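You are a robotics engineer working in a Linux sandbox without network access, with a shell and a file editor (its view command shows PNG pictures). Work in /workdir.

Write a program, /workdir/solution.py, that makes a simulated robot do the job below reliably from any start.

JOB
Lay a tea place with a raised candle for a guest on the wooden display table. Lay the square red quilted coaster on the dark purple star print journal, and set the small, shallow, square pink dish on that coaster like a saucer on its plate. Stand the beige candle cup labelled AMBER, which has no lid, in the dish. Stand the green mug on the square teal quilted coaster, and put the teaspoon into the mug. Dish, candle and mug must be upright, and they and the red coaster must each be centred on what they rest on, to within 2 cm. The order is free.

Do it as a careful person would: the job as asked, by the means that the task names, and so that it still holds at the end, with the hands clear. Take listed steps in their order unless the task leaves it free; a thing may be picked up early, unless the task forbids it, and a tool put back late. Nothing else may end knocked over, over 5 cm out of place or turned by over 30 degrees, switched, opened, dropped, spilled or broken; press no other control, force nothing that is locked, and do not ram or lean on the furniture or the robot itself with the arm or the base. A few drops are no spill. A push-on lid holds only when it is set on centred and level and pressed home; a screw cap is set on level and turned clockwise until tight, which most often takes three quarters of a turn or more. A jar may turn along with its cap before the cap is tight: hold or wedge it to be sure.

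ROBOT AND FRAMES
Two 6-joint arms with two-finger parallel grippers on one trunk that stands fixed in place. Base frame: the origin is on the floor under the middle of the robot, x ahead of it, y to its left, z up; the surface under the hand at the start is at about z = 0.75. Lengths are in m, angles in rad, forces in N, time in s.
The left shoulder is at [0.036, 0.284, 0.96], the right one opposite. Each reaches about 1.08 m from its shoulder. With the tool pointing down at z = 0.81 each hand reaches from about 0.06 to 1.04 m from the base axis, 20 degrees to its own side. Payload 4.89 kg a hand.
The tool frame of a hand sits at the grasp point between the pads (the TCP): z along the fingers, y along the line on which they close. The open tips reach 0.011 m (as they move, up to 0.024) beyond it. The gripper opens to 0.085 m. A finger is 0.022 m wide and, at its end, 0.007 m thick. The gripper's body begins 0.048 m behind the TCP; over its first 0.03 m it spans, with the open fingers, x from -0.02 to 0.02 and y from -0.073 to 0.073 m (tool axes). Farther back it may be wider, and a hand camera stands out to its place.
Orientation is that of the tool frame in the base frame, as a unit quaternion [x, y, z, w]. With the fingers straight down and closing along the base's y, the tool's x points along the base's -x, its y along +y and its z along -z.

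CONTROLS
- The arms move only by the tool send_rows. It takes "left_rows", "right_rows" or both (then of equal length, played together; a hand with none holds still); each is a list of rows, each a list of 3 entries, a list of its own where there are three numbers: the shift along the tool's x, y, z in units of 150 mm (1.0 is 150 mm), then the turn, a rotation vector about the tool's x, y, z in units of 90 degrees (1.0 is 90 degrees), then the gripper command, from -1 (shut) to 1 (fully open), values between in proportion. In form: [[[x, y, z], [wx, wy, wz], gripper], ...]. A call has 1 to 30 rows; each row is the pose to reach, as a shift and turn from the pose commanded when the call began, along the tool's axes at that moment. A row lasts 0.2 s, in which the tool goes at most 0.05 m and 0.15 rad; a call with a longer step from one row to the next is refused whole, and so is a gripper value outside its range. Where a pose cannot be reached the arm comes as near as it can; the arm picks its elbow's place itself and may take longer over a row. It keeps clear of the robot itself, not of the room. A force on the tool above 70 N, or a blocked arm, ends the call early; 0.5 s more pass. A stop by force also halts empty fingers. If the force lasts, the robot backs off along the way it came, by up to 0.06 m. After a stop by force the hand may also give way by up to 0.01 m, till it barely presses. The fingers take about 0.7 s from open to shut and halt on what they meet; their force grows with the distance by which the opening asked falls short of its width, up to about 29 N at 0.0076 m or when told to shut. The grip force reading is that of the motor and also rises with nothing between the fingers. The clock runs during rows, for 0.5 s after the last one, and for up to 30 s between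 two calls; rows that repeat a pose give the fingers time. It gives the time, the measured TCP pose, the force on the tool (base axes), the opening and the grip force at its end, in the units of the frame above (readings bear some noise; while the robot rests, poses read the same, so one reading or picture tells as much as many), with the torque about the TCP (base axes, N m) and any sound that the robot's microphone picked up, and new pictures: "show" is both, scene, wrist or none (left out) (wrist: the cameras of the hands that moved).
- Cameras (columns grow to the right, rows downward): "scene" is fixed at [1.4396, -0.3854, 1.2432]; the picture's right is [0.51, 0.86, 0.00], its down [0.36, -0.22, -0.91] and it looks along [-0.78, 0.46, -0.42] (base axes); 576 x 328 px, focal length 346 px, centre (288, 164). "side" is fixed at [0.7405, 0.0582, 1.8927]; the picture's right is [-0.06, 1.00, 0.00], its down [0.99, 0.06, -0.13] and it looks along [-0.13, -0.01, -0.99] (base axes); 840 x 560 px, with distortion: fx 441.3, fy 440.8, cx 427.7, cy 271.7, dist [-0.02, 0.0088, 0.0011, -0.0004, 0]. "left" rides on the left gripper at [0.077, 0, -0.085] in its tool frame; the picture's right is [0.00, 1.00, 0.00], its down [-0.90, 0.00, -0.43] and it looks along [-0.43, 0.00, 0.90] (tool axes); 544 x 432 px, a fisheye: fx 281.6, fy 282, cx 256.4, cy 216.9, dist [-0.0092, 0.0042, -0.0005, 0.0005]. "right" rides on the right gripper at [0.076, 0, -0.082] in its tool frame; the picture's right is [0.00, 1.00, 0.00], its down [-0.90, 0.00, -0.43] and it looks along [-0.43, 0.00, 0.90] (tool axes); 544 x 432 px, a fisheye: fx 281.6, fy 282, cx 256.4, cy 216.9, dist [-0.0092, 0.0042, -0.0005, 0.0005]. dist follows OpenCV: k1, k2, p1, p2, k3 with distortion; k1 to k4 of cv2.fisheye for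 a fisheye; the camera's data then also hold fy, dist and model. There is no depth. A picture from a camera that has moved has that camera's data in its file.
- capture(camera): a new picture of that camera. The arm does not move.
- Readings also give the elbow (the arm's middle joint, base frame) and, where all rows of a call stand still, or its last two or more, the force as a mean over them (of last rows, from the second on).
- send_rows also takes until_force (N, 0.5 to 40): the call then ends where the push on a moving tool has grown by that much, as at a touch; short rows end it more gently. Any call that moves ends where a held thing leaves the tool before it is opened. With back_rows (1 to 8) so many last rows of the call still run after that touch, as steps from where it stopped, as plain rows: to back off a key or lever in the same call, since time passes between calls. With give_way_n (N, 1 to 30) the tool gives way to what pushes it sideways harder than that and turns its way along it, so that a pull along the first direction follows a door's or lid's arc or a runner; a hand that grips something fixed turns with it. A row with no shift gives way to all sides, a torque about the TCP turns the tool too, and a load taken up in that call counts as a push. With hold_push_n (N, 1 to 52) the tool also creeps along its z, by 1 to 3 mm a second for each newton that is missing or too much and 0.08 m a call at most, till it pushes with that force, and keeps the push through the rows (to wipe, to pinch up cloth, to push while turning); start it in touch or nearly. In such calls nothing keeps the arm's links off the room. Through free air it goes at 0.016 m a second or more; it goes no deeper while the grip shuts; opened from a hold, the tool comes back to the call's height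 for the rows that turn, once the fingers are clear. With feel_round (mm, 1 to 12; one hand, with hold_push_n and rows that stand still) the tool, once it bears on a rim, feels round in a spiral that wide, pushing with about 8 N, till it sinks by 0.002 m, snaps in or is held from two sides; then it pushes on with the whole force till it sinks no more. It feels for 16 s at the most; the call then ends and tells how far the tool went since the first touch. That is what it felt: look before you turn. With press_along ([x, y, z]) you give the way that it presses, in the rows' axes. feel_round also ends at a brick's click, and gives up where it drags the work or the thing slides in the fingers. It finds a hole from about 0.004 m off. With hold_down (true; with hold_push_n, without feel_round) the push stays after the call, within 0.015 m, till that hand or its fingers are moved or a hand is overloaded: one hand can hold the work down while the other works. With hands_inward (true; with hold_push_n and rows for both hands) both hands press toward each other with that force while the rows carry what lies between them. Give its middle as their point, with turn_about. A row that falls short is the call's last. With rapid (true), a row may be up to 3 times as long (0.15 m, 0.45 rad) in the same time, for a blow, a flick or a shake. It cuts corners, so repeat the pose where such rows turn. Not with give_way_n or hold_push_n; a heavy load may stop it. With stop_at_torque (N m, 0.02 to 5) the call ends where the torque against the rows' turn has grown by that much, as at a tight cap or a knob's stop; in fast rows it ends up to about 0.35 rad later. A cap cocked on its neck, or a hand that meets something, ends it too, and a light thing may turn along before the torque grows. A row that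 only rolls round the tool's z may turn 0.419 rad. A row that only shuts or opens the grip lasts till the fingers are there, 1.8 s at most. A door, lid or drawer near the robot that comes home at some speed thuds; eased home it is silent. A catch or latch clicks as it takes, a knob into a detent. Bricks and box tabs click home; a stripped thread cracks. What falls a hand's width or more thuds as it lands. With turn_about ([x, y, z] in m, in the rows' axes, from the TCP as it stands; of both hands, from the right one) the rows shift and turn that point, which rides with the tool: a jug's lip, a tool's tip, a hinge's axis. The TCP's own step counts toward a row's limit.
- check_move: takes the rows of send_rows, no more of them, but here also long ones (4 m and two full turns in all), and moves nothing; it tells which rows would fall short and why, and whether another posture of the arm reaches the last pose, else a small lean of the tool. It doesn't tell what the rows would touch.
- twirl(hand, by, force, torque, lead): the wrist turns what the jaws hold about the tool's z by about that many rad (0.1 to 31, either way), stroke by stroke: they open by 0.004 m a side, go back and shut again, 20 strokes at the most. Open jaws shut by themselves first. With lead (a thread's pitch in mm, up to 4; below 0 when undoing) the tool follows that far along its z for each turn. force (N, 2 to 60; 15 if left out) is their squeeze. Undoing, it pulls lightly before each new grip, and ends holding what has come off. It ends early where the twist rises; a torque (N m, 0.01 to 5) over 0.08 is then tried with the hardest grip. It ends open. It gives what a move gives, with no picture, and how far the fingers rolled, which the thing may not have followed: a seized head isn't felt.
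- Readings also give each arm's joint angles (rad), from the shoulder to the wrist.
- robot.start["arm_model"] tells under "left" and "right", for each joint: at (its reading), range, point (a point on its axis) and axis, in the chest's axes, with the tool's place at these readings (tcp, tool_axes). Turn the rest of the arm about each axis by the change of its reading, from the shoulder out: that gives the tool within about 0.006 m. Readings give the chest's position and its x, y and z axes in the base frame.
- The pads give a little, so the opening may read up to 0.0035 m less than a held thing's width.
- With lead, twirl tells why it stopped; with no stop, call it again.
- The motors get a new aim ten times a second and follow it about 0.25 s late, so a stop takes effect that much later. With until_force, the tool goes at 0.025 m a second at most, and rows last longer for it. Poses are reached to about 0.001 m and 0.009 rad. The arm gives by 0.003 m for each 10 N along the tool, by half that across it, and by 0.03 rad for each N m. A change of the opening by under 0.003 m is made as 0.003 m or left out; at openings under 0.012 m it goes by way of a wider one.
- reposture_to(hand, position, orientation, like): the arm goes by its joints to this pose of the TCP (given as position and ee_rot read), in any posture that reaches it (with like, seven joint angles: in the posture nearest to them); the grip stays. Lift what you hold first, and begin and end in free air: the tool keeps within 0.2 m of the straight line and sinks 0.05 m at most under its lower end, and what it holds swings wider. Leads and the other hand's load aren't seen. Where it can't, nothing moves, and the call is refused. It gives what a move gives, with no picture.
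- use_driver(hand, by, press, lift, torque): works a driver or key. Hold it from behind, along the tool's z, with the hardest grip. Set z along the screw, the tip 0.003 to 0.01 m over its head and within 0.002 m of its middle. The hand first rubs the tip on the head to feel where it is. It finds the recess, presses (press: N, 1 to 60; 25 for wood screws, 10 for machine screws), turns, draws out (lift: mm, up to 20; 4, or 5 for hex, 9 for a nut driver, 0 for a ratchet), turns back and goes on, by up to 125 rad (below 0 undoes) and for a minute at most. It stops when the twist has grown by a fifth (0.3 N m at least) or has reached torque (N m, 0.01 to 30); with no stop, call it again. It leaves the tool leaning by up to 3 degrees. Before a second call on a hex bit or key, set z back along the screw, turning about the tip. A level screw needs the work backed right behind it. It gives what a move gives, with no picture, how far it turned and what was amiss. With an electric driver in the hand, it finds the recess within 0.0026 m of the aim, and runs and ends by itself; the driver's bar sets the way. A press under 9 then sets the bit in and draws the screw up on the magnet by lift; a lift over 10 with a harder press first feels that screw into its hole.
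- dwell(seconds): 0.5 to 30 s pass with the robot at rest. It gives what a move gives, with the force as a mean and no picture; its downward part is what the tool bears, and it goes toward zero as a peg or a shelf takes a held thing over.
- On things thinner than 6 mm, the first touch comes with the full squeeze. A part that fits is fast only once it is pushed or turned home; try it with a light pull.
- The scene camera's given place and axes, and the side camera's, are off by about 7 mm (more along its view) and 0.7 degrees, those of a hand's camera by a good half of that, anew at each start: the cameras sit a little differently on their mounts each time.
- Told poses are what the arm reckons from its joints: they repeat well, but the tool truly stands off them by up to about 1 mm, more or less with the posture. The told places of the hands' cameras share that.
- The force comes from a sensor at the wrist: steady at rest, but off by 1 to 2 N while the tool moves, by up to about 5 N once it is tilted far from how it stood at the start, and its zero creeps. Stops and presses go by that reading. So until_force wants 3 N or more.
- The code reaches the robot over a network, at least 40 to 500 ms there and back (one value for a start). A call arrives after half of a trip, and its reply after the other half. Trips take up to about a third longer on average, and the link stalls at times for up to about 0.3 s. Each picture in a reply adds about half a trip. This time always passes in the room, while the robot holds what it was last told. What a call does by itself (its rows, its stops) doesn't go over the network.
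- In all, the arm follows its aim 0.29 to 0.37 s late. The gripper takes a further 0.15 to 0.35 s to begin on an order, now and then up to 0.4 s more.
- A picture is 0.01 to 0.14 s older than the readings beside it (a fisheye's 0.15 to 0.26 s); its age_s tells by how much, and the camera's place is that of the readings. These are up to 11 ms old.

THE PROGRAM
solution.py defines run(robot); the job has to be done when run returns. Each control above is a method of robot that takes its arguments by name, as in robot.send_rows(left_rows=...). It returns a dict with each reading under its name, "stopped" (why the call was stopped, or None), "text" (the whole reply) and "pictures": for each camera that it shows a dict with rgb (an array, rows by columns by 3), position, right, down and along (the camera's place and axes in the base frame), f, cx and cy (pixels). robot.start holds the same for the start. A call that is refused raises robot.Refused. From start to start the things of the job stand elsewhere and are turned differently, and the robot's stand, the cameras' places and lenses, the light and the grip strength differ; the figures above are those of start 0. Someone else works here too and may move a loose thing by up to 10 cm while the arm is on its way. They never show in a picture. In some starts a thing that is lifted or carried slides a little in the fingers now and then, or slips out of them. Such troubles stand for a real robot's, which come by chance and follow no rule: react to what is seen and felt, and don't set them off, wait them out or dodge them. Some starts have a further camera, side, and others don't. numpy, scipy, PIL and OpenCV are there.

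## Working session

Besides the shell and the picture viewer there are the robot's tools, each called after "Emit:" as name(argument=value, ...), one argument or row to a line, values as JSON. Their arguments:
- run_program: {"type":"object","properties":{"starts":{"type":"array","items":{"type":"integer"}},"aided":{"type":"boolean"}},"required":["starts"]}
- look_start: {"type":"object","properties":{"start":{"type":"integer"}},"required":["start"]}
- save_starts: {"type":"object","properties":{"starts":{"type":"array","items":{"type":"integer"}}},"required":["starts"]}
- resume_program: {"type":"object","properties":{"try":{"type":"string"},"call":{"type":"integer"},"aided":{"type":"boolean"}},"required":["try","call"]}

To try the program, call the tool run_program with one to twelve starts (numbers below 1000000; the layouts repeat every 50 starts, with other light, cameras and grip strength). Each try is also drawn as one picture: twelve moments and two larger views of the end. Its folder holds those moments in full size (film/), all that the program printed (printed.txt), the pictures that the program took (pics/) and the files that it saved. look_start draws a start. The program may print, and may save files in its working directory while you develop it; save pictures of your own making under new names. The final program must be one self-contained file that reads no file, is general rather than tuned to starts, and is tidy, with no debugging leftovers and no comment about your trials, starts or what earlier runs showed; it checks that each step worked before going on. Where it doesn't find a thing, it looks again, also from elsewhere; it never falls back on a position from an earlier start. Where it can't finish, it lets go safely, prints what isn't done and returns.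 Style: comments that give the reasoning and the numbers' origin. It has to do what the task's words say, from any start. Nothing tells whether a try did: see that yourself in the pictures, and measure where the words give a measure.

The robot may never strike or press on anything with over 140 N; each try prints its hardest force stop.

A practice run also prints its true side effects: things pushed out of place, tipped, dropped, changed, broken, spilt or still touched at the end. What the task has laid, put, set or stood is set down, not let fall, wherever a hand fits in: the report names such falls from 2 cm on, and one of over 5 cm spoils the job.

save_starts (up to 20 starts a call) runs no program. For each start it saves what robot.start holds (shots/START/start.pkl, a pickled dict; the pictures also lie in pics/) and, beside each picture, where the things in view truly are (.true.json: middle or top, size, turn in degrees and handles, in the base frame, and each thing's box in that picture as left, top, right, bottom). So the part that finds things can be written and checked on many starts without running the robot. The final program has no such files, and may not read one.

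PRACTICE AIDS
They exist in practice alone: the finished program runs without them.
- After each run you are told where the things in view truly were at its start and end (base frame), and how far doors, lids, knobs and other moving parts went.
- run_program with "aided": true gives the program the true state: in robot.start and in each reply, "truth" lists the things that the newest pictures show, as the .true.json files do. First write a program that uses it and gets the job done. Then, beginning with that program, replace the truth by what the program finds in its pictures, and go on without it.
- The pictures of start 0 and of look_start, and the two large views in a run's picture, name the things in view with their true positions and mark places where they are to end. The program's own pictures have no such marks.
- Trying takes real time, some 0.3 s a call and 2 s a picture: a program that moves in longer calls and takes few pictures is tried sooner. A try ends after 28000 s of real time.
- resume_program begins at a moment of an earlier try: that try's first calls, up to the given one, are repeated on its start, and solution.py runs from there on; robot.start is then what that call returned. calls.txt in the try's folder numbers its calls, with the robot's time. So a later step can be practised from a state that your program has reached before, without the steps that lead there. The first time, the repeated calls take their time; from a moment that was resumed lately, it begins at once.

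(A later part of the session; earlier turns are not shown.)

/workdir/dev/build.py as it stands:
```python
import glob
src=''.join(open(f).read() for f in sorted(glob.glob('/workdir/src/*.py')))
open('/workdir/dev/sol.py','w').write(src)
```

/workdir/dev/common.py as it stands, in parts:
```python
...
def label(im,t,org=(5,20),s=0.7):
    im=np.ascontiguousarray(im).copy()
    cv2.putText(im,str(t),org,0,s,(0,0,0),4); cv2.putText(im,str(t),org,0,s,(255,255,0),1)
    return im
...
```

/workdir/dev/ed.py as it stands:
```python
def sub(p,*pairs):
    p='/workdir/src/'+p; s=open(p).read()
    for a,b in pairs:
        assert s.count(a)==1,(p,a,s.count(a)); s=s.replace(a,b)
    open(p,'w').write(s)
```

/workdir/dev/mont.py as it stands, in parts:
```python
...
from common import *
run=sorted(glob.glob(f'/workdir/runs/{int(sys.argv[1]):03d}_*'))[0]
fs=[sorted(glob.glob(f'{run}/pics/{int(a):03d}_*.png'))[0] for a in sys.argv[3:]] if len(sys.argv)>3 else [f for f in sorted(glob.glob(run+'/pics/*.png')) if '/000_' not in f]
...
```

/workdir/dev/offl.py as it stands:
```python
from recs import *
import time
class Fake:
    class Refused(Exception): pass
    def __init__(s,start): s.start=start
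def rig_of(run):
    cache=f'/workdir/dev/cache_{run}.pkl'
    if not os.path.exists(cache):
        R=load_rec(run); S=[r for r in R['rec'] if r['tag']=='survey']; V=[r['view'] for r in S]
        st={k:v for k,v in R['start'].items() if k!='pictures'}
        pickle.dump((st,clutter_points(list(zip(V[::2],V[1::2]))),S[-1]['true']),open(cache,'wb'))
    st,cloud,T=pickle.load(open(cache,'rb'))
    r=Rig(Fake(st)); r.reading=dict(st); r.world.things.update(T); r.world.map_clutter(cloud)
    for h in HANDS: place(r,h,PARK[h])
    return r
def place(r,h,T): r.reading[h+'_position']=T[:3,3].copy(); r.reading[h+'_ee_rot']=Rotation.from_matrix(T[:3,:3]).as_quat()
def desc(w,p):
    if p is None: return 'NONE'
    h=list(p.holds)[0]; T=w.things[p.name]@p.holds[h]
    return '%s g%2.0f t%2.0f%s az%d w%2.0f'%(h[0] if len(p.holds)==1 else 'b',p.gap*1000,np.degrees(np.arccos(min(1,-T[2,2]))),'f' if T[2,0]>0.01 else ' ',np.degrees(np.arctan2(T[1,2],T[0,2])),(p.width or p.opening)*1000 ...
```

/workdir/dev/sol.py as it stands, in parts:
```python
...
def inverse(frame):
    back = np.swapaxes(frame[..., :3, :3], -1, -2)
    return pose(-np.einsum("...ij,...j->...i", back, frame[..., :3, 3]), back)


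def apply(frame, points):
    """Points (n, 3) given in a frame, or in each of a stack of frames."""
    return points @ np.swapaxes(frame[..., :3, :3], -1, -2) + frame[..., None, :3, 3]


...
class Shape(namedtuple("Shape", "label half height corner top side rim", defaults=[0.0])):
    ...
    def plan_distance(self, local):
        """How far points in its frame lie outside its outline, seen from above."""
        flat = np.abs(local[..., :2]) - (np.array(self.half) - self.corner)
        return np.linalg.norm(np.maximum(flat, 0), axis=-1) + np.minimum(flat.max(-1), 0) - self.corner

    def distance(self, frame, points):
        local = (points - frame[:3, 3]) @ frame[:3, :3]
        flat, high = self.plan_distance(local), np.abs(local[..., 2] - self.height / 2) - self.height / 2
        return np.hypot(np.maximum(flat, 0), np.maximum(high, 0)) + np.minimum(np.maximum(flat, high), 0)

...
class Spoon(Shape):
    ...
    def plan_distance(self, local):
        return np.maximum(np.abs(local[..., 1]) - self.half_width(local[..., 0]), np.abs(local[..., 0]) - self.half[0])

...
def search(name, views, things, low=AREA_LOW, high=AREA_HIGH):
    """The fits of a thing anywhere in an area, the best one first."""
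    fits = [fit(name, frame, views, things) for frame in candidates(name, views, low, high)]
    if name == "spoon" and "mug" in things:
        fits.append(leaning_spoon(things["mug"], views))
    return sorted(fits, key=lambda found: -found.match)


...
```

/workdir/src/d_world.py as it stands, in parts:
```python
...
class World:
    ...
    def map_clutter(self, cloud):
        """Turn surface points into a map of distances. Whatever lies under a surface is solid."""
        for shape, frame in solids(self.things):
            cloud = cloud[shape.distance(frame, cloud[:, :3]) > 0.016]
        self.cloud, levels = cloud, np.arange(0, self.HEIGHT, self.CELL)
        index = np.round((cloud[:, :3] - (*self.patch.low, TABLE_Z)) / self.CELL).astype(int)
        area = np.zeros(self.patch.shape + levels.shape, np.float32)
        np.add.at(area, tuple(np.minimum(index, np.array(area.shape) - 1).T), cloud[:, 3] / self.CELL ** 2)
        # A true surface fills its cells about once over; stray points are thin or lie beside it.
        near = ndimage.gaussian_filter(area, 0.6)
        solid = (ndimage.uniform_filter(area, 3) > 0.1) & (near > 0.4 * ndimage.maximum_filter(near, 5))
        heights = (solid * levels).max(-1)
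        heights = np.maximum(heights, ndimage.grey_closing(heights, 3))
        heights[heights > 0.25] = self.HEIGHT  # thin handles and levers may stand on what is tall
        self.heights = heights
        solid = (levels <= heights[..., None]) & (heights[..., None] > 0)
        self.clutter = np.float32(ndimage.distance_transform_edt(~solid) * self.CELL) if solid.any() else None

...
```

View /workdir/view/a.png

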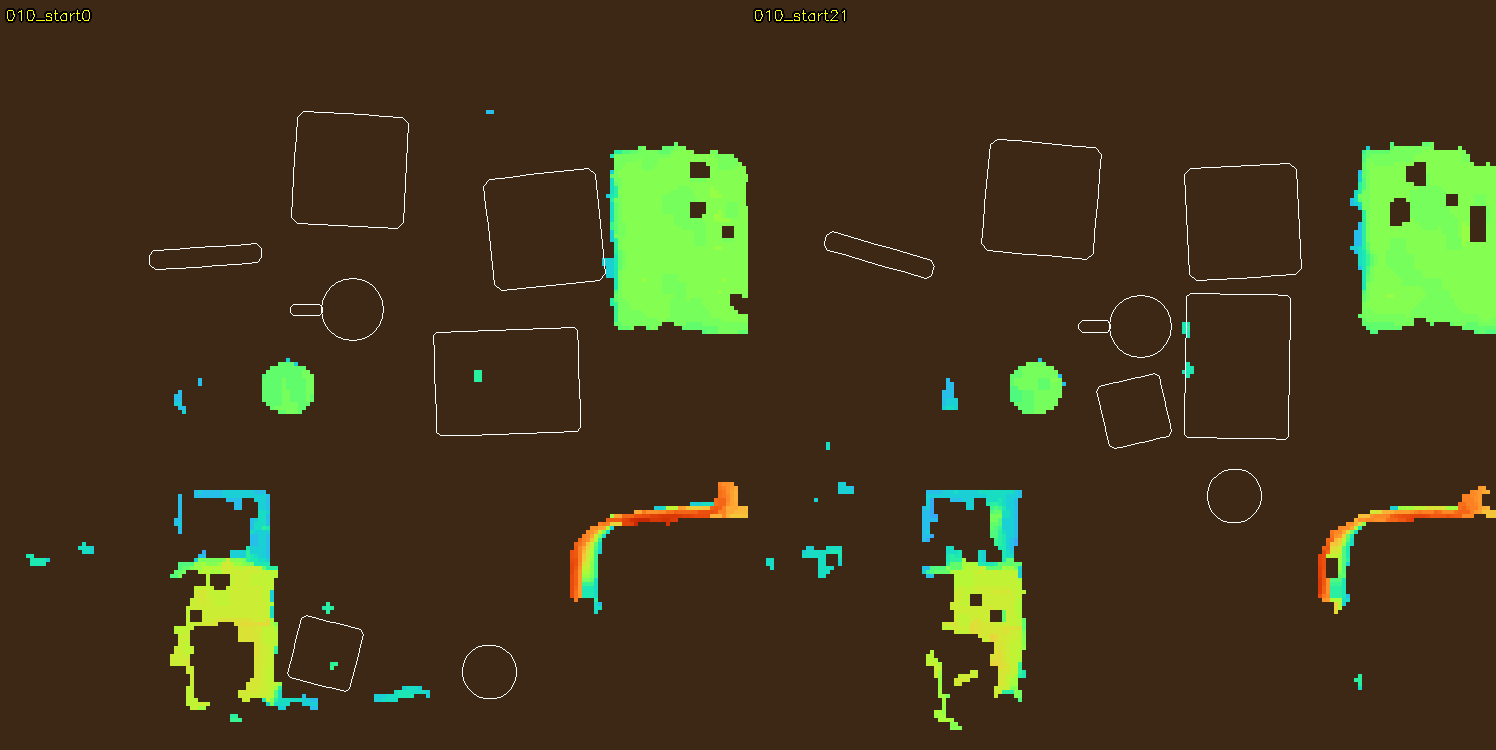

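```bash
cd /workdir/dev; python3 - <<'E'
from ed import sub
sub('d_world.py',("""            cloud = cloud[shape.distance(frame, cloud[:, :3]) > 0.016]
""","""            local = apply(inverse(frame), cloud[:, :3])
            hovering = (shape.plan_distance(local) < 0.006) & (local[:, 2] < shape.height + 0.05)
            cloud = cloud[(shape.distance(frame, cloud[:, :3]) > 0.016) & ~hovering]
"""),
("""        heights[heights > 0.25] = self.HEIGHT  # thin handles and levers may stand on what is tall
        self.heights = heights
""","""        spots = ndimage.label(ndimage.binary_dilation(heights > 0))[0]
        heights[(np.bincount(spots.ravel())[spots] < 24) & (heights < 0.05)] = 0  # lone low specks are noise
        heights[heights > 0.25] = self.HEIGHT  # thin handles and levers may stand on what is tall
"""))
E
python3 build.py; python3 t_route.py '010_start0 010_start21'
```

```text
slide (array([ 0.   , -0.015]), 21)
010_start0 red b g 2 t 0  az0 w162 0.8s ['ok 9', 'ok 26'] [12, 12, 29, 29, 29, 29] aside 181
010_start0 mug r g29 t 0  az0 w78 1.2s ['ok 14'] [26, 32, 32, 32, 32] aside 120
010_start0 dish l g14 t44  az-13 w 4 0.7s ['ok 25'] [26, 26, 43, 48, 48, 48, 48, 48] aside 138
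010_start0 candle l g25 t61  az19 w68 0.7s ['ok 23'] [26, 26, 48, 70, 70, 70, 70] aside 124
010_start0 spoon r g31 t35f az-86 w 8 0.7s ['ok 13'] [26, 26, 26, 26, 37, 60, 99, 129, 129, 129] aside 117
slide None
010_start21 red b g24 t 0  az0 w162 0.7s ['ok 11', 'ok 17'] [12, 12, 29, 29, 29, 29, 29, 34, 34] aside None
010_start21 mug l g29 t 0  az0 w78 1.3s ['ok 15'] [26, 32, 32, 32, 32, 32] aside 120
010_start21 dish r g10 t 0  az0 w80 1.6s ['ok 18'] [48, 48, 48, 48, 48] aside 135
010_start21 candle l g28 t 0  az0 w68 1.4s ['ok 17'] [26, 48, 48, 70, 70, 70, 70] aside 124
010_start21 spoon r g31 t35f az74 w 8 0.5s ['ok 15'] [26, 26, 32, 70, 99, 129, 129, 129] aside 101
```

Emit:
run_program(
  starts=[0,3,12,21,27,36],
  aided=true,
)

```text
start 0: the program ran to its end; ended at 1438 s after 636 calls; force stops 0; side effects: none; picture: runs/014_start0/film.png
truly, at the start (base frame, m): quilted blossom print coaster middle [0.502, 0.221, 0.752], turned 6.0 degrees; cloth-bound star print journal middle [0.692, 0.174, 0.758], turned 2.0 degrees; pin dish middle [1.032, -0.053, 0.761], turned -14.0 degrees; scented candle middle [1.055, 0.152, 0.794], turned 128.0 degrees; mug middle [0.602, -0.038, 0.797], turned -90.0 degrees; quilted tiger print coaster middle [0.428, -0.022, 0.752], turned -3.0 degrees; teaspoon middle [0.536, -0.203, 0.757], turned -86.0 degrees; ticket roll middle [0.7, -0.1, 0.778], turned -90.0 degrees; thank-you card middle [0.69, -0.25, 0.75], turned -88.0 degrees; thank-you card middle [0.69, -0.36, 0.75], turned -92.0 degrees; folded orange grove print pyjama shorts middle [0.516, 0.449, 0.802], turned -92.0 degrees; security tag pin middle [0.815, -0.342, 0.765], turned -90.0 degrees
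truly, at the end (base frame, m): quilted blossom print coaster middle [0.691, 0.173, 0.768], turned -89.0 degrees; cloth-bound star print journal middle [0.692, 0.174, 0.758], turned 2.0 degrees; pin dish middle [0.692, 0.173, 0.782], turned 2.0 degrees; scented candle middle [0.693, 0.174, 0.819], turned 126.0 degrees; mug middle [0.427, -0.029, 0.802], turned -95.0 degrees; quilted tiger print coaster middle [0.428, -0.022, 0.752], turned -3.0 degrees; teaspoon middle [0.446, -0.007, 0.824], turned -172.0 degrees; folded orange grove print pyjama shorts middle [0.516, 0.449, 0.802], turned -92.0 degrees; folded orange grove print pyjama shorts middle [0.511, 0.446, 0.781], turned -90.0 degrees; folded orange grove print pyjama shorts middle [0.506, 0.449, 0.76], turned -92.0 degrees
truly, parts that move: ticket printer print key slides from 0 (shut) to 2 (open) mm: -0 at the start, -0 to -0 on the way, -0 at the end; ticket printer lid turns from 0 (shut) to 105 (open) degrees: -0 at the start, -0 to -0 on the way, -0 at the end; ticket printer power dial turns from 0 (shut) to 90 (open) degrees: 0 at the start, 0 to 0 on the way, 0 at the end; embossing press lever turns from 0 (shut) to 58 (open) degrees: -0 at the start, -0 to -0 on the way, -0 at the end; embossing press ram slides from 0 (shut) to 27 (open) mm: -0 at the start, -0 to -0 on the way, -0 at the end
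red coaster: the fingers did not come down on it
teaspoon: it is not in the fingers
red coaster: the fingers did not come down beside it
pink dish: it has slid too far in the fingers
candle: there is no room to handle it
candle: there is no room to handle it
candle: there is no room to handle it
candle: there is no room to handle it
candle: it has slid too far in the fingers
candle: it has slid too far in the fingers
candle: it has slid too far in the fingers
left [] t 1437

start 3: the program ran to its end; ended at 1734 s after 667 calls; force stops 0; side effects: none; picture: runs/014_start3/film.png
truly, at the start (base frame, m): quilted blossom print coaster middle [0.461, 0.165, 0.752], turned 5.0 degrees; cloth-bound star print journal middle [0.666, 0.2, 0.758], turned -107.0 degrees; pin dish middle [0.918, -0.022, 0.761], turned 156.0 degrees; scented candle middle [1.01, 0.106, 0.794], turned 44.0 degrees; mug middle [0.704, 0.002, 0.797], turned -90.0 degrees; quilted tiger print coaster middle [0.47, 0.0, 0.752], turned -90.0 degrees; teaspoon middle [0.605, -0.259, 0.757], turned -83.0 degrees; folded orange grove print pyjama shorts middle [0.516, 0.449, 0.802], turned -92.0 degrees; folded orange grove print pyjama shorts middle [0.511, 0.446, 0.781], turned -90.0 degrees; folded orange grove print pyjama shorts middle [0.506, 0.449, 0.76], turned -92.0 degrees; quilted tiger print clutch middle [0.841, 0.511, 1.034], turned -93.0 degrees
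truly, at the end (base frame, m): quilted blossom print coaster middle [0.664, 0.2, 0.768], turned -18.0 degrees; cloth-bound star print journal middle [0.666, 0.2, 0.758], turned -107.0 degrees; pin dish middle [0.664, 0.199, 0.782], turned 162.0 degrees; scented candle middle [0.662, 0.201, 0.819], turned 167.0 degrees; mug middle [0.466, -0.009, 0.802], turned -120.0 degrees; quilted tiger print coaster middle [0.47, -0.003, 0.752], turned -90.0 degrees; teaspoon middle [0.468, -0.052, 0.811], turned -75.0 degrees; folded orange grove print pyjama shorts middle [0.516, 0.449, 0.802], turned -92.0 degrees; folded orange grove print pyjama shorts middle [0.511, 0.446, 0.781], turned -90.0 degrees; folded orange grove print pyjama shorts middle [0.506, 0.449, 0.76], turned -92.0 degrees
truly, parts that move: ticket printer print key slides from 0 (shut) to 2 (open) mm: -0 at the start, -0 to -0 on the way, -0 at the end; ticket printer lid turns from 0 (shut) to 105 (open) degrees: -0 at the start, -0 to -0 on the way, -0 at the end; ticket printer power dial turns from 0 (shut) to 90 (open) degrees: 0 at the start, 0 to 0 on the way, 0 at the end; embossing press lever turns from 0 (shut) to 58 (open) degrees: -0 at the start, -0 to -0 on the way, -0 at the end; embossing press ram slides from 0 (shut) to 27 (open) mm: -0 at the start, -0 to -0 on the way, -0 at the end
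red coaster: the fingers did not come down beside it
mug: something has been moved
teaspoon: stopped in row 9 (right hand): the held thing left the tool
candle: it has slid too far in the fingers
candle: it has slid too far in the fingers
candle: stopped in row 8 (left hand): the held thing left the tool
left ['spoon'] t 1734

start 12: the program ran to its end; ended at 1168 s after 461 calls; force stops 0; side effects: none; picture: runs/014_start12/film.png
truly, at the start (base frame, m): quilted blossom print coaster middle [0.431, 0.159, 0.752], turned -65.0 degrees; cloth-bound star print journal middle [0.67, 0.19, 0.758], turned -90.0 degrees; pin dish middle [0.857, -0.051, 0.761], turned 9.0 degrees; scented candle middle [1.064, 0.143, 0.794], turned 174.0 degrees; mug middle [0.758, 0.014, 0.797], turned -90.0 degrees; quilted tiger print coaster middle [0.495, -0.055, 0.752], turned 50.0 degrees; teaspoon middle [0.431, -0.32, 0.757], turned 6.0 degrees; ticket roll middle [0.7, -0.1, 0.778], turned -90.0 degrees; thank-you card middle [0.69, -0.25, 0.75], turned -88.0 degrees; folded orange grove print pyjama shorts middle [0.516, 0.449, 0.802], turned -92.0 degrees; folded orange grove print pyjama shorts middle [0.511, 0.446, 0.781], turned -90.0 degrees; thank-you card middle [0.69, -0.36, 0.75], turned -92.0 degrees; folded orange grove print pyjama shorts middle [0.506, 0.449, 0.76], turned -92.0 degrees; quilted tiger print clutch middle [0.841, 0.511, 1.034], turned -93.0 degrees
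truly, at the end (base frame, m): quilted blossom print coaster middle [0.668, 0.192, 0.768], turned -90.0 degrees; cloth-bound star print journal middle [0.67, 0.19, 0.758], turned -90.0 degrees; pin dish middle [0.669, 0.192, 0.782], turned 0.0 degrees; scented candle middle [1.064, 0.143, 0.794], turned 174.0 degrees; mug middle [0.491, -0.064, 0.802], turned -114.0 degrees; quilted tiger print coaster middle [0.495, -0.055, 0.752], turned 50.0 degrees; teaspoon middle [0.499, -0.116, 0.759], turned -26.0 degrees; folded orange grove print pyjama shorts middle [0.516, 0.449, 0.802], turned -92.0 degrees; folded orange grove print pyjama shorts middle [0.511, 0.446, 0.781], turned -90.0 degrees; folded orange grove print pyjama shorts middle [0.506, 0.449, 0.76], turned -92.0 degrees
truly, parts that move: ticket printer print key slides from 0 (shut) to 2 (open) mm: -0 at the start, -0 to -0 on the way, -0 at the end; ticket printer lid turns from 0 (shut) to 105 (open) degrees: -0 at the start, -0 to -0 on the way, -0 at the end; ticket printer power dial turns from 0 (shut) to 90 (open) degrees: 0 at the start, 0 to 0 on the way, 0 at the end
mug: something has been moved
candle: there is no room to handle it
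teaspoon: stopped in row 11 (left hand): the held thing left the tool
candle: there is no room to handle it
teaspoon: there is no room to handle it
candle: there is no room to handle it
teaspoon: there is no room to handle it
candle: there is no room to handle it
teaspoon: there is no room to handle it
candle: there is no room to handle it
teaspoon: there is no room to handle it
candle: there is no room to handle it
teaspoon: there is no room to handle it
candle: there is no room to handle it
teaspoon: there is no room to handle it
candle: there is no room to handle it
teaspoon: there is no room to handle it
teaspoon: there is no room to handle it
teaspoon: there is no room to handle it
teaspoon: there is no room to handle it
teaspoon: there is no room to handle it
left ['candle', 'spoon'] t 1168

start 21: the program ran to its end; ended at 1107 s after 422 calls; force stops 0; side effects: none; picture: runs/014_start21/film.png
truly, at the start (base frame, m): quilted blossom print coaster middle [0.492, 0.159, 0.752], turned 93.0 degrees; cloth-bound star print journal middle [0.673, 0.152, 0.758], turned -91.0 degrees; pin dish middle [0.729, 0.023, 0.761], turned -77.0 degrees; scented candle middle [0.835, 0.148, 0.794], turned -38.0 degrees; mug middle [0.623, 0.012, 0.797], turned -90.0 degrees; quilted tiger print coaster middle [0.464, -0.093, 0.752], turned 85.0 degrees; teaspoon middle [0.534, -0.296, 0.757], turned 74.0 degrees; thank-you card middle [0.69, -0.25, 0.75], turned -88.0 degrees; embossing press lever middle [0.956, -0.41, 1.013], turned to -0.0 degrees (shut 0.0, open 58.0); thank-you card middle [0.69, -0.36, 0.75], turned -92.0 degrees; folded orange grove print pyjama shorts middle [0.516, 0.449, 0.802], turned -92.0 degrees; folded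 orange grove print pyjama shorts middle [0.511, 0.446, 0.781], turned -90.0 degrees; security tag pin middle [0.815, -0.342, 0.765], turned -90.0 degrees; ticket roll middle [0.7, -0.1, 0.778], turned -90.0 degrees; security tag middle [0.815, -0.35, 0.76], turned -90.0 degrees; folded orange grove print pyjama shorts middle [0.506, 0.449, 0.76], turned -92.0 degrees
truly, at the end (base frame, m): quilted blossom print coaster middle [0.492, 0.159, 0.752], turned 93.0 degrees; cloth-bound star print journal middle [0.673, 0.152, 0.758], turned -91.0 degrees; pin dish middle [0.729, 0.023, 0.761], turned -77.0 degrees; scented candle middle [0.835, 0.148, 0.794], turned -38.0 degrees; mug middle [0.46, -0.103, 0.802], turned -111.0 degrees; quilted tiger print coaster middle [0.464, -0.093, 0.752], turned 85.0 degrees; teaspoon middle [0.483, -0.092, 0.823], turned 160.0 degrees; folded orange grove print pyjama shorts middle [0.516, 0.449, 0.802], turned -92.0 degrees; folded orange grove print pyjama shorts middle [0.511, 0.446, 0.781], turned -90.0 degrees; folded orange grove print pyjama shorts middle [0.506, 0.449, 0.76], turned -92.0 degrees
truly, parts that move: embossing press lever turns from 0 (shut) to 58 (open) degrees: -0 at the start, -0 to -0 on the way, -0 at the end; ticket printer print key slides from 0 (shut) to 2 (open) mm: -0 at the start, -0 to -0 on the way, -0 at the end; ticket printer lid turns from 0 (shut) to 105 (open) degrees: -0 at the start, -0 to -0 on the way, -0 at the end; ticket printer power dial turns from 0 (shut) to 90 (open) degrees: 0 at the start, 0 to 0 on the way, 0 at the end
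red coaster: something has been moved
teaspoon: it is not in the fingers
red coaster: something has been moved
teaspoon: it is not in the fingers
red coaster: something has been moved
teaspoon: it is not in the fingers
red coaster: something has been moved
red coaster: something has been moved
red coaster: something has been moved
red coaster: something has been moved
red coaster: something has been moved
red coaster: something has been moved
red coaster: something has been moved
red coaster: something has been moved
red coaster: something has been moved
left ['red', 'dish', 'candle'] t 1107

start 27: the program ran to its end; ended at 1877 s after 667 calls; force stops 0; side effects: none; picture: runs/014_start27/film.png
truly, at the start (base frame, m): quilted blossom print coaster middle [0.439, 0.211, 0.752], turned -14.0 degrees; cloth-bound star print journal middle [0.693, 0.175, 0.758], turned -176.0 degrees; pin dish middle [0.997, -0.018, 0.761], turned -150.0 degrees; scented candle middle [1.073, 0.113, 0.794], turned 40.0 degrees; mug middle [0.82, -0.038, 0.797], turned -90.0 degrees; quilted tiger print coaster middle [0.43, 0.021, 0.752], turned -88.0 degrees; teaspoon middle [0.437, -0.231, 0.757], turned -143.0 degrees; ticket roll middle [0.7, -0.1, 0.778], turned -90.0 degrees; thank-you card middle [0.69, -0.25, 0.75], turned -88.0 degrees; thank-you card middle [0.69, -0.36, 0.75], turned -92.0 degrees; security tag pin middle [0.815, -0.342, 0.765], turned -90.0 degrees; folded orange grove print pyjama shorts middle [0.516, 0.449, 0.802], turned -92.0 degrees; security tag middle [0.815, -0.35, 0.76], turned -90.0 degrees; folded orange grove print pyjama shorts middle [0.511, 0.446, 0.781], turned -90.0 degrees; ticket printer print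 key middle [0.966, -0.218, 0.842], slid to -0.0 (shut 0.0, open 0.002); embossing press lever middle [0.956, -0.41, 1.013], turned to -0.0 degrees (shut 0.0, open 58.0)
truly, at the end (base frame, m): quilted blossom print coaster middle [0.692, 0.176, 0.768], turned -86.0 degrees; cloth-bound star print journal middle [0.693, 0.175, 0.758], turned -176.0 degrees; pin dish middle [0.693, 0.177, 0.782], turned -175.0 degrees; scented candle middle [1.079, 0.124, 0.794], turned 46.0 degrees; mug middle [0.425, 0.012, 0.802], turned -121.0 degrees; quilted tiger print coaster middle [0.43, 0.021, 0.752], turned -88.0 degrees; teaspoon middle [0.451, 0.024, 0.823], turned 170.0 degrees; ticket roll middle [0.7, -0.1, 0.778], turned -90.0 degrees; folded orange grove print pyjama shorts middle [0.516, 0.449, 0.802], turned -92.0 degrees; folded orange grove print pyjama shorts middle [0.511, 0.446, 0.781], turned -90.0 degrees; ticket printer middle [0.96, -0.18, 0.795], turned -90.0 degrees; ticket printer print key middle [0.966, -0.218, 0.842], slid to -0.0 (shut 0.0, open 0.002); folded orange grove print pyjama shorts middle [0.506, 0.449, 0.76], turned -92.0 degrees; ticket printer lid middle [1.044, -0.18, 0.844], turned to -0.0 degrees (shut 0.0, open 105.0); ticket roll middle [1.036, -0.18, 0.805], turned 0.0 degrees; quilted tiger print clutch middle [0.876, 0.505, 1.034], turned -85.0 degrees
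truly, parts that move: ticket printer print key slides from 0 (shut) to 2 (open) mm: -0 at the start, -0 to -0 on the way, -0 at the end; embossing press lever turns from 0 (shut) to 58 (open) degrees: -0 at the start, -0 to -0 on the way, -0 at the end; ticket printer lid turns from 0 (shut) to 105 (open) degrees: -0 at the start, -0 to -0 on the way, -0 at the end; ticket printer power dial turns from 0 (shut) to 90 (open) degrees: 0 at the start, 0 to 0 on the way, 0 at the end; embossing press ram slides from 0 (shut) to 27 (open) mm: -0 at the start, -0 to -0 on the way, -0 at the end
candle: stopped in row 17 (left hand): the arm was blocked
candle: it has slid too far in the fingers
candle: it has slid too far in the fingers
candle: it has slid too far in the fingers
candle: it has slid too far in the fingers
candle: it has slid too far in the fingers
candle: it has slid too far in the fingers
candle: it has slid too far in the fingers
candle: it has slid too far in the fingers
candle: it has slid too far in the fingers
candle: it has slid too far in the fingers
candle: it has slid too far in the fingers
the right hand has no clear way
the right hand has no clear way
left ['candle'] t 1876

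start 36: the program ran to its end; ended at 566 s after 289 calls; force stops 0; side effects: none; picture: runs/014_start36/film.png
truly, at the start (base frame, m): quilted blossom print coaster middle [0.339, 0.297, 0.752], turned -66.0 degrees; cloth-bound star print journal middle [0.575, 0.271, 0.758], turned -160.0 degrees; pin dish middle [0.975, 0.054, 0.761], turned -80.0 degrees; scented candle middle [0.855, 0.233, 0.794], turned 2.0 degrees; mug middle [0.5, -0.027, 0.797], turned -90.0 degrees; quilted tiger print coaster middle [0.37, 0.1, 0.752], turned -90.0 degrees; teaspoon middle [0.403, -0.287, 0.757], turned 26.0 degrees; quilted tiger print clutch middle [0.741, 0.611, 1.034], turned -93.0 degrees; ticket roll middle [0.6, 0.0, 0.778], turned -90.0 degrees; embossing press lever middle [0.856, -0.31, 1.013], turned to -0.0 degrees (shut 0.0, open 58.0); thank-you card middle [0.59, -0.15, 0.75], turned -88.0 degrees; thank-you card middle [0.59, -0.26, 0.75], turned -92.0 degrees; quilted tiger print tote bag middle [0.826, 0.618, 1.053], turned -93.0 degrees; folded orange grove print pyjama shorts middle [0.416, 0.549, 0.802], turned -92.0 degrees; security tag pin middle [0.715, -0.242, 0.765], turned -90.0 degrees; security tag middle [0.715, -0.25, 0.76], turned -90.0 degrees
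truly, at the end (base frame, m): quilted blossom print coaster middle [0.576, 0.271, 0.768], turned -160.0 degrees; cloth-bound star print journal middle [0.575, 0.271, 0.758], turned -160.0 degrees; pin dish middle [0.574, 0.271, 0.782], turned 20.0 degrees; scented candle middle [0.574, 0.27, 0.819], turned 37.0 degrees; mug middle [0.373, 0.09, 0.802], turned -76.0 degrees; quilted tiger print coaster middle [0.37, 0.1, 0.752], turned -90.0 degrees; teaspoon middle [0.356, 0.099, 0.822], turned 28.0 degrees; folded orange grove print pyjama shorts middle [0.416, 0.549, 0.802], turned -92.0 degrees; folded orange grove print pyjama shorts middle [0.411, 0.546, 0.781], turned -90.0 degrees; folded orange grove print pyjama shorts middle [0.406, 0.549, 0.76], turned -92.0 degrees; gift tag middle [0.56, -0.41, 0.75], turned -90.0 degrees; quilted tiger print clutch middle [0.741, 0.611, 1.034], turned -93.0 degrees; wrapped lemon print soap bar middle [0.58, -0.54, 0.765], turned -86.0 degrees
truly, parts that move: embossing press lever turns from 0 (shut) to 58 (open) degrees: -0 at the start, -0 to -0 on the way, -0 at the end; ticket printer print key slides from 0 (shut) to 2 (open) mm: -0 at the start, -0 to -0 on the way, -0 at the end; ticket printer lid turns from 0 (shut) to 105 (open) degrees: -0 at the start, -0 to -0 on the way, -0 at the end; ticket printer power dial turns from 0 (shut) to 90 (open) degrees: 0 at the start, 0 to 0 on the way, 0 at the end; embossing press ram slides from 0 (shut) to 27 (open) mm: -0 at the start, -0 to -0 on the way, -0 at the end
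red coaster: the fingers did not come down beside it
left [] t 565
```

```bash
cd /workdir/dev; cat > brief.py <<'E'
import sys,glob,re
# brief.py RUN [start [t0 t1]]
def nums(l): return [abs(float(x)) for g in re.findall(r'\[([^\]]*)\]',l) for x in re.findall(r'-?\d+\.\d+',g)]
def m(l):
    x=re.search(r' m(\d\.\d+)',l); return float(x.group(1)) if x else 1
for d in sorted(glob.glob(f'/workdir/runs/{int(sys.argv[1]):03d}_*'),key=lambda d:int(d.split('start')[1])):
    if len(sys.argv)>2 and d.split('start')[1] not in sys.argv[2].split(','): continue
    print('==',d.split('/')[-1]); out=[]
    for l in open(d+'/log.txt'):
        l=l.strip(); w=l.split()
        if not w or not w[0].isdigit(): out.append(l); continue
        if len(sys.argv)>3:
            if not float(sys.argv[3])<=float(w[0])<=float(sys.argv[4]): continue
        else:
            n=max(nums(l),default=0)
            if w[1]=='start': continue
            if w[1] in('follow','support') and n<2.6 and m(l)>0.6 and 'NOT' not in l: continue
            if w[1]=='seat' and n<2.6 and m(l)>0.6 and 'SLID' not in l and 'BAD' not in l: continue
            if w[1]=='held' and n<6: continue
            if w[1]=='lower' and n<2.5: continue
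            if w[1]=='INSPECT' and 'LOST' not in l and (n<2.6 or 'spoon' in l and 'tilt6' in l) and 'views 2' in l: continue
            if w[1]=='SURVEY': l=' '.join([w[0],'SURVEY']+[x for x in re.findall(r'[a-z]+\[[^\]]*\](?: yaw-?\d+)?',l) if max(nums(x))>2.5 and not('spoon' in x and max(nums(x))>50)]+[l[l.index('unsure'):]])
        out.append(l.replace(' 0.0]',']').replace(' -0.0]',']').replace(' yaw0','').replace(' yaw-0',''))
    print(' | '.join(out))
E
python3 brief.py 14 0,36
```

```text
== 014_start0
78 SURVEY unsure ['candle', 'dish'] | 120 INSPECT dish[0.7 0.4] yaw-1 views 3 | 126 PLAN red on None left g22 t0 w70 | 150 MOVED red [-43.1 -79.8] m0.90 now red[-0.4 0.2] yaw1 | 150 follow red[-0.4 0.2] yaw1 m0.90 b0.3 NOT OK | 150 TROUBLE red coaster: the fingers did not come down on it | 161 PLAN mug on teal right g29 t0 w78 | 185 MOVED spoon [-2.4 0.3] m0.94 now spoon[2.5 0.3] yaw4 | 192 seat mug[0.8 1.7 -6.7] yaw-2 tilt2 m0.62 d3.5 SLID now mug[0.7 1.9 -2.4] yaw-2 tilt2 | 195 seat mug[-0.3 1.9 -5.7] yaw-2 tilt2 m0.66 d1.5 | 197 seat mug[0.3 2.8 -4.6] yaw-1 tilt2 m0.60 d1.9 | 199 seat mug[-0.3 2.5 -5.0] yaw-2 tilt2 m0.64 d1.8 | 199 MOVED journal [14.9 -0.7] m0.87 now journal[-14.7 1.0] | 199 STALE journal[-14.7 1.0] m0.87 b2.0 | 202 seat mug[-0.3 2.5 -5.0] yaw-2 tilt2 m0.66 d1.8 | 202 STALE journal[-14.7 1.0] m0.87 b2.0 | 204 seat mug[-0.4 2.1 -5.2] yaw-2 tilt2 m0.73 d1.3 | 204 STALE journal[-14.7 1.0] m0.87 b2.0 | 209 lower [2.5] | 213 STALE journal[-14.7 1.0] m0.88 b1.7 | 242 PLAN spoon on mug right g31 t35f w8 | 265 WIDTH [0.0] | 269 TROUBLE teaspoon: it is not in the fingers | 277 PLAN red on None left g20 t0 w70 | 304 MOVED red [-1.2 0.1] m0.90 now red[-0.0 0.2] | 304 follow red[-0.0 0.2] m0.90 b0.3 NOT OK | 304 PLAN red on journal left+right g-1 t0 w162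 | 329 lower [4.2] | 333 TROUBLE red coaster: the fingers did not come down beside it | 347 PLAN spoon on mug left g31 t35f w8 | 373 held spoon [-0.7 1.4 1.3] tilt 0 0 w[8.8] | 377 held spoon [-0.8 0.8 1.9] tilt 44 44 w[8.4] | 380 held spoon [0.2 1.5 1.6] tilt 57 57 w[8.4] | 385 held spoon [-0.0 1.3 2.2] tilt 59 59 w[8.4] | 387 held spoon [-0.3 1.4 2.2] tilt 62 61 w[8.4] | 389 held spoon [-0.6 1.2 1.6] tilt 64 64 w[8.4] | 391 held spoon [-0.4 0.8 1.7] tilt 66 66 w[8.4] | 412 MOVED spoon [4.3 -0.4 -2.5] m1.00 now spoon[-6.3 0.8 -61.0] tilt64 | 412 follow spoon[-6.3 0.8 -61.0] tilt64 m1.00 b1.0 NOT OK | 426 PLAN red on None left g20 t0 w70 | 453 MOVED red [-0.5 -0.2] m0.89 now red[-0.0 0.1] | 453 follow red[-0.0 0.1] m0.89 b0.4 NOT OK | 453 PLAN red on journal left+right g-0 t0 w162 | 488 held red [0.5 0.5 0.1] tilt 1 0 w[160.8] | 491 held red [0.3 0.3 -0.5] tilt 0 0 w[161.0] | 495 held red [-0.4 -0.3] tilt 0 0 w[160.9] | 499 held red [0.3 0.2 -0.4] tilt 1 0 w[160.9] | 502 held red [-0.4 -0.3] tilt 0 0 w[161.2] | 506 held red [-0.1 -0.4 -0.1] tilt 0 0 w[161.2] | 508 held red [0.3 0.5 0.1] tilt 1 0 w[161.3] | 552 INSPECT red LOST views 4 | 638 SURVEY unsure ['candle', 'dish', 'journal', 'spoon'] | 700 INSPECT journal[0.5 1.0] views 4 | 759 PLAN dish on red right g-4 t50 w80 | 786 seat dish[0.0 -0.6] m0.32 d2.0 BAD SEAT | 786 ASIDE | 797 TROUBLE pink dish: it has slid too far in the fingers | 805 PLAN dish on red right g3 t44f w80 | 857 TROUBLE candle: there is no room to handle it | 857 MAKE ROOM | 857 TROUBLE candle: there is no room to handle it | 857 MAKE ROOM | 857 TROUBLE candle: there is no room to handle it | 857 MAKE ROOM | 857 TROUBLE candle: there is no room to handle it | 948 SURVEY unsure ['candle', 'spoon'] | 1056 INSPECT spoon LOST views 8 | 1056 PLAN candle on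 dish left g-2 t55 w68 | 1087 seat candle[-1.7 -0.2 -2.6] m0.17 d1.2 BAD SEAT | 1087 ASIDE | 1100 TROUBLE candle: it has slid too far in the fingers | 1105 PLAN candle on dish left g-2 t55 w68 | 1136 seat candle[-0.8 0.4 0.2] m0.15 d1.2 BAD SEAT | 1136 ASIDE | 1149 TROUBLE candle: it has slid too far in the fingers | 1154 PLAN candle on dish left g1 t55 w68 | 1183 seat candle[-0.3 -0.9 0.3] m0.30 d1.9 BAD SEAT | 1183 ASIDE | 1192 lower [6.6] | 1196 MOVED candle [0.1 -1.8 -6.6] m0.75 now candle[-0.8 0.5] | 1196 follow candle[-0.8 0.5] m0.75 b0.2 NOT OK | 1196 TROUBLE candle: it has slid too far in the fingers | 1226 INSPECT candle[-1.2 0.8] views 4 | 1226 PLAN candle on dish left g2 t61f w68 | 1267 seat candle[1.0 0.3 -5.8] m0.56 d5.0 SLID now candle[1.0 0.6 3.6] | 1270 seat candle[0.6 0.9 3.5] m0.74 d0.5 | 1273 seat candle[1.2 1.6 3.5] m0.77 d4.6 SLID now candle[0.9 1.6 -1.0] | 1393 SURVEY unsure ['spoon'] | 1437 END left [] failures {'red': 2, 'mug': 0, 'dish': 1, 'candle': 7, 'spoon': 1}
== 014_start36
81 SURVEY unsure ['dish', 'spoon'] | 130 PLAN red on None left g17 t0 w70 | 154 MOVED red [-0.0 2.6] m0.88 now red[-0.0 1.1] | 154 follow red[-0.0 1.1] m0.88 b0.4 NOT OK | 154 PLAN red on journal left+right g15 t0 w162 | 179 TROUBLE red coaster: the fingers did not come down beside it | 193 PLAN mug on teal right g28 t0 w78 | 228 MOVED journal [8.1 1.4] m0.83 now journal[-7.8 -0.8] yaw2 | 228 support teal[-0.5 1.1] m0.50 b0.6 | 232 support teal[-0.5 1.1] m0.48 b0.6 | 256 PLAN spoon on mug left g27 t0 w8 | 284 held spoon [0.2 0.2 4.2] tilt 3 0 w[8.8] | 287 held spoon [0.6 0.8 3.6] tilt 14 17 w[8.8] | 290 held spoon [2.4 1.4 2.9] tilt 35 38 w[8.8] | 293 held spoon [2.6 1.9 2.5] tilt 49 52 w[8.8] | 297 held spoon [2.9 2.1 2.2] tilt 52 55 w[8.8] | 299 held spoon [3.6 1.4 1.8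] tilt 54 58 w[8.8] | 301 held spoon [3.6 1.5 2.2] tilt 57 61 w[8.8] | 303 held spoon [3.3 1.9 2.1] tilt 60 63 w[8.8] | 315 held spoon [3.2 2.4 1.5] tilt 63 66 w[8.8] | 336 follow spoon[5.6 3.2 -64.4] yaw-2 tilt61 m0.00 binf | 346 PLAN red on None left g18 t0 w70 | 373 PLAN red on journal left+right g19 t0 w162 | 409 held red [-0.8 0.5 -0.1] tilt 1 0 w[161.2] | 413 held red [-0.3 1.0 0.2] tilt 0 0 w[161.3] | 417 held red [-0.6 0.5] tilt 1 0 w[161.6] | 421 held red [0.5 0.3 -0.4] tilt 0 0 w[161.9] | 424 held red [0.2 0.2] tilt 1 0 w[161.9] | 427 held red [0.0 -0.0 0.6] tilt 0 0 w[162.0] | 437 PLAN dish on red left g13 t15 w4 | 499 PLAN candle on dish left g25 t30 w68 | 538 seat candle[0.1 0.1 -0.3] m0.55 d0.9 | 565 END left [] failures {'red': 1, 'mug': 0, 'dish': 0, 'candle': 0, 'spoon': 0}
```

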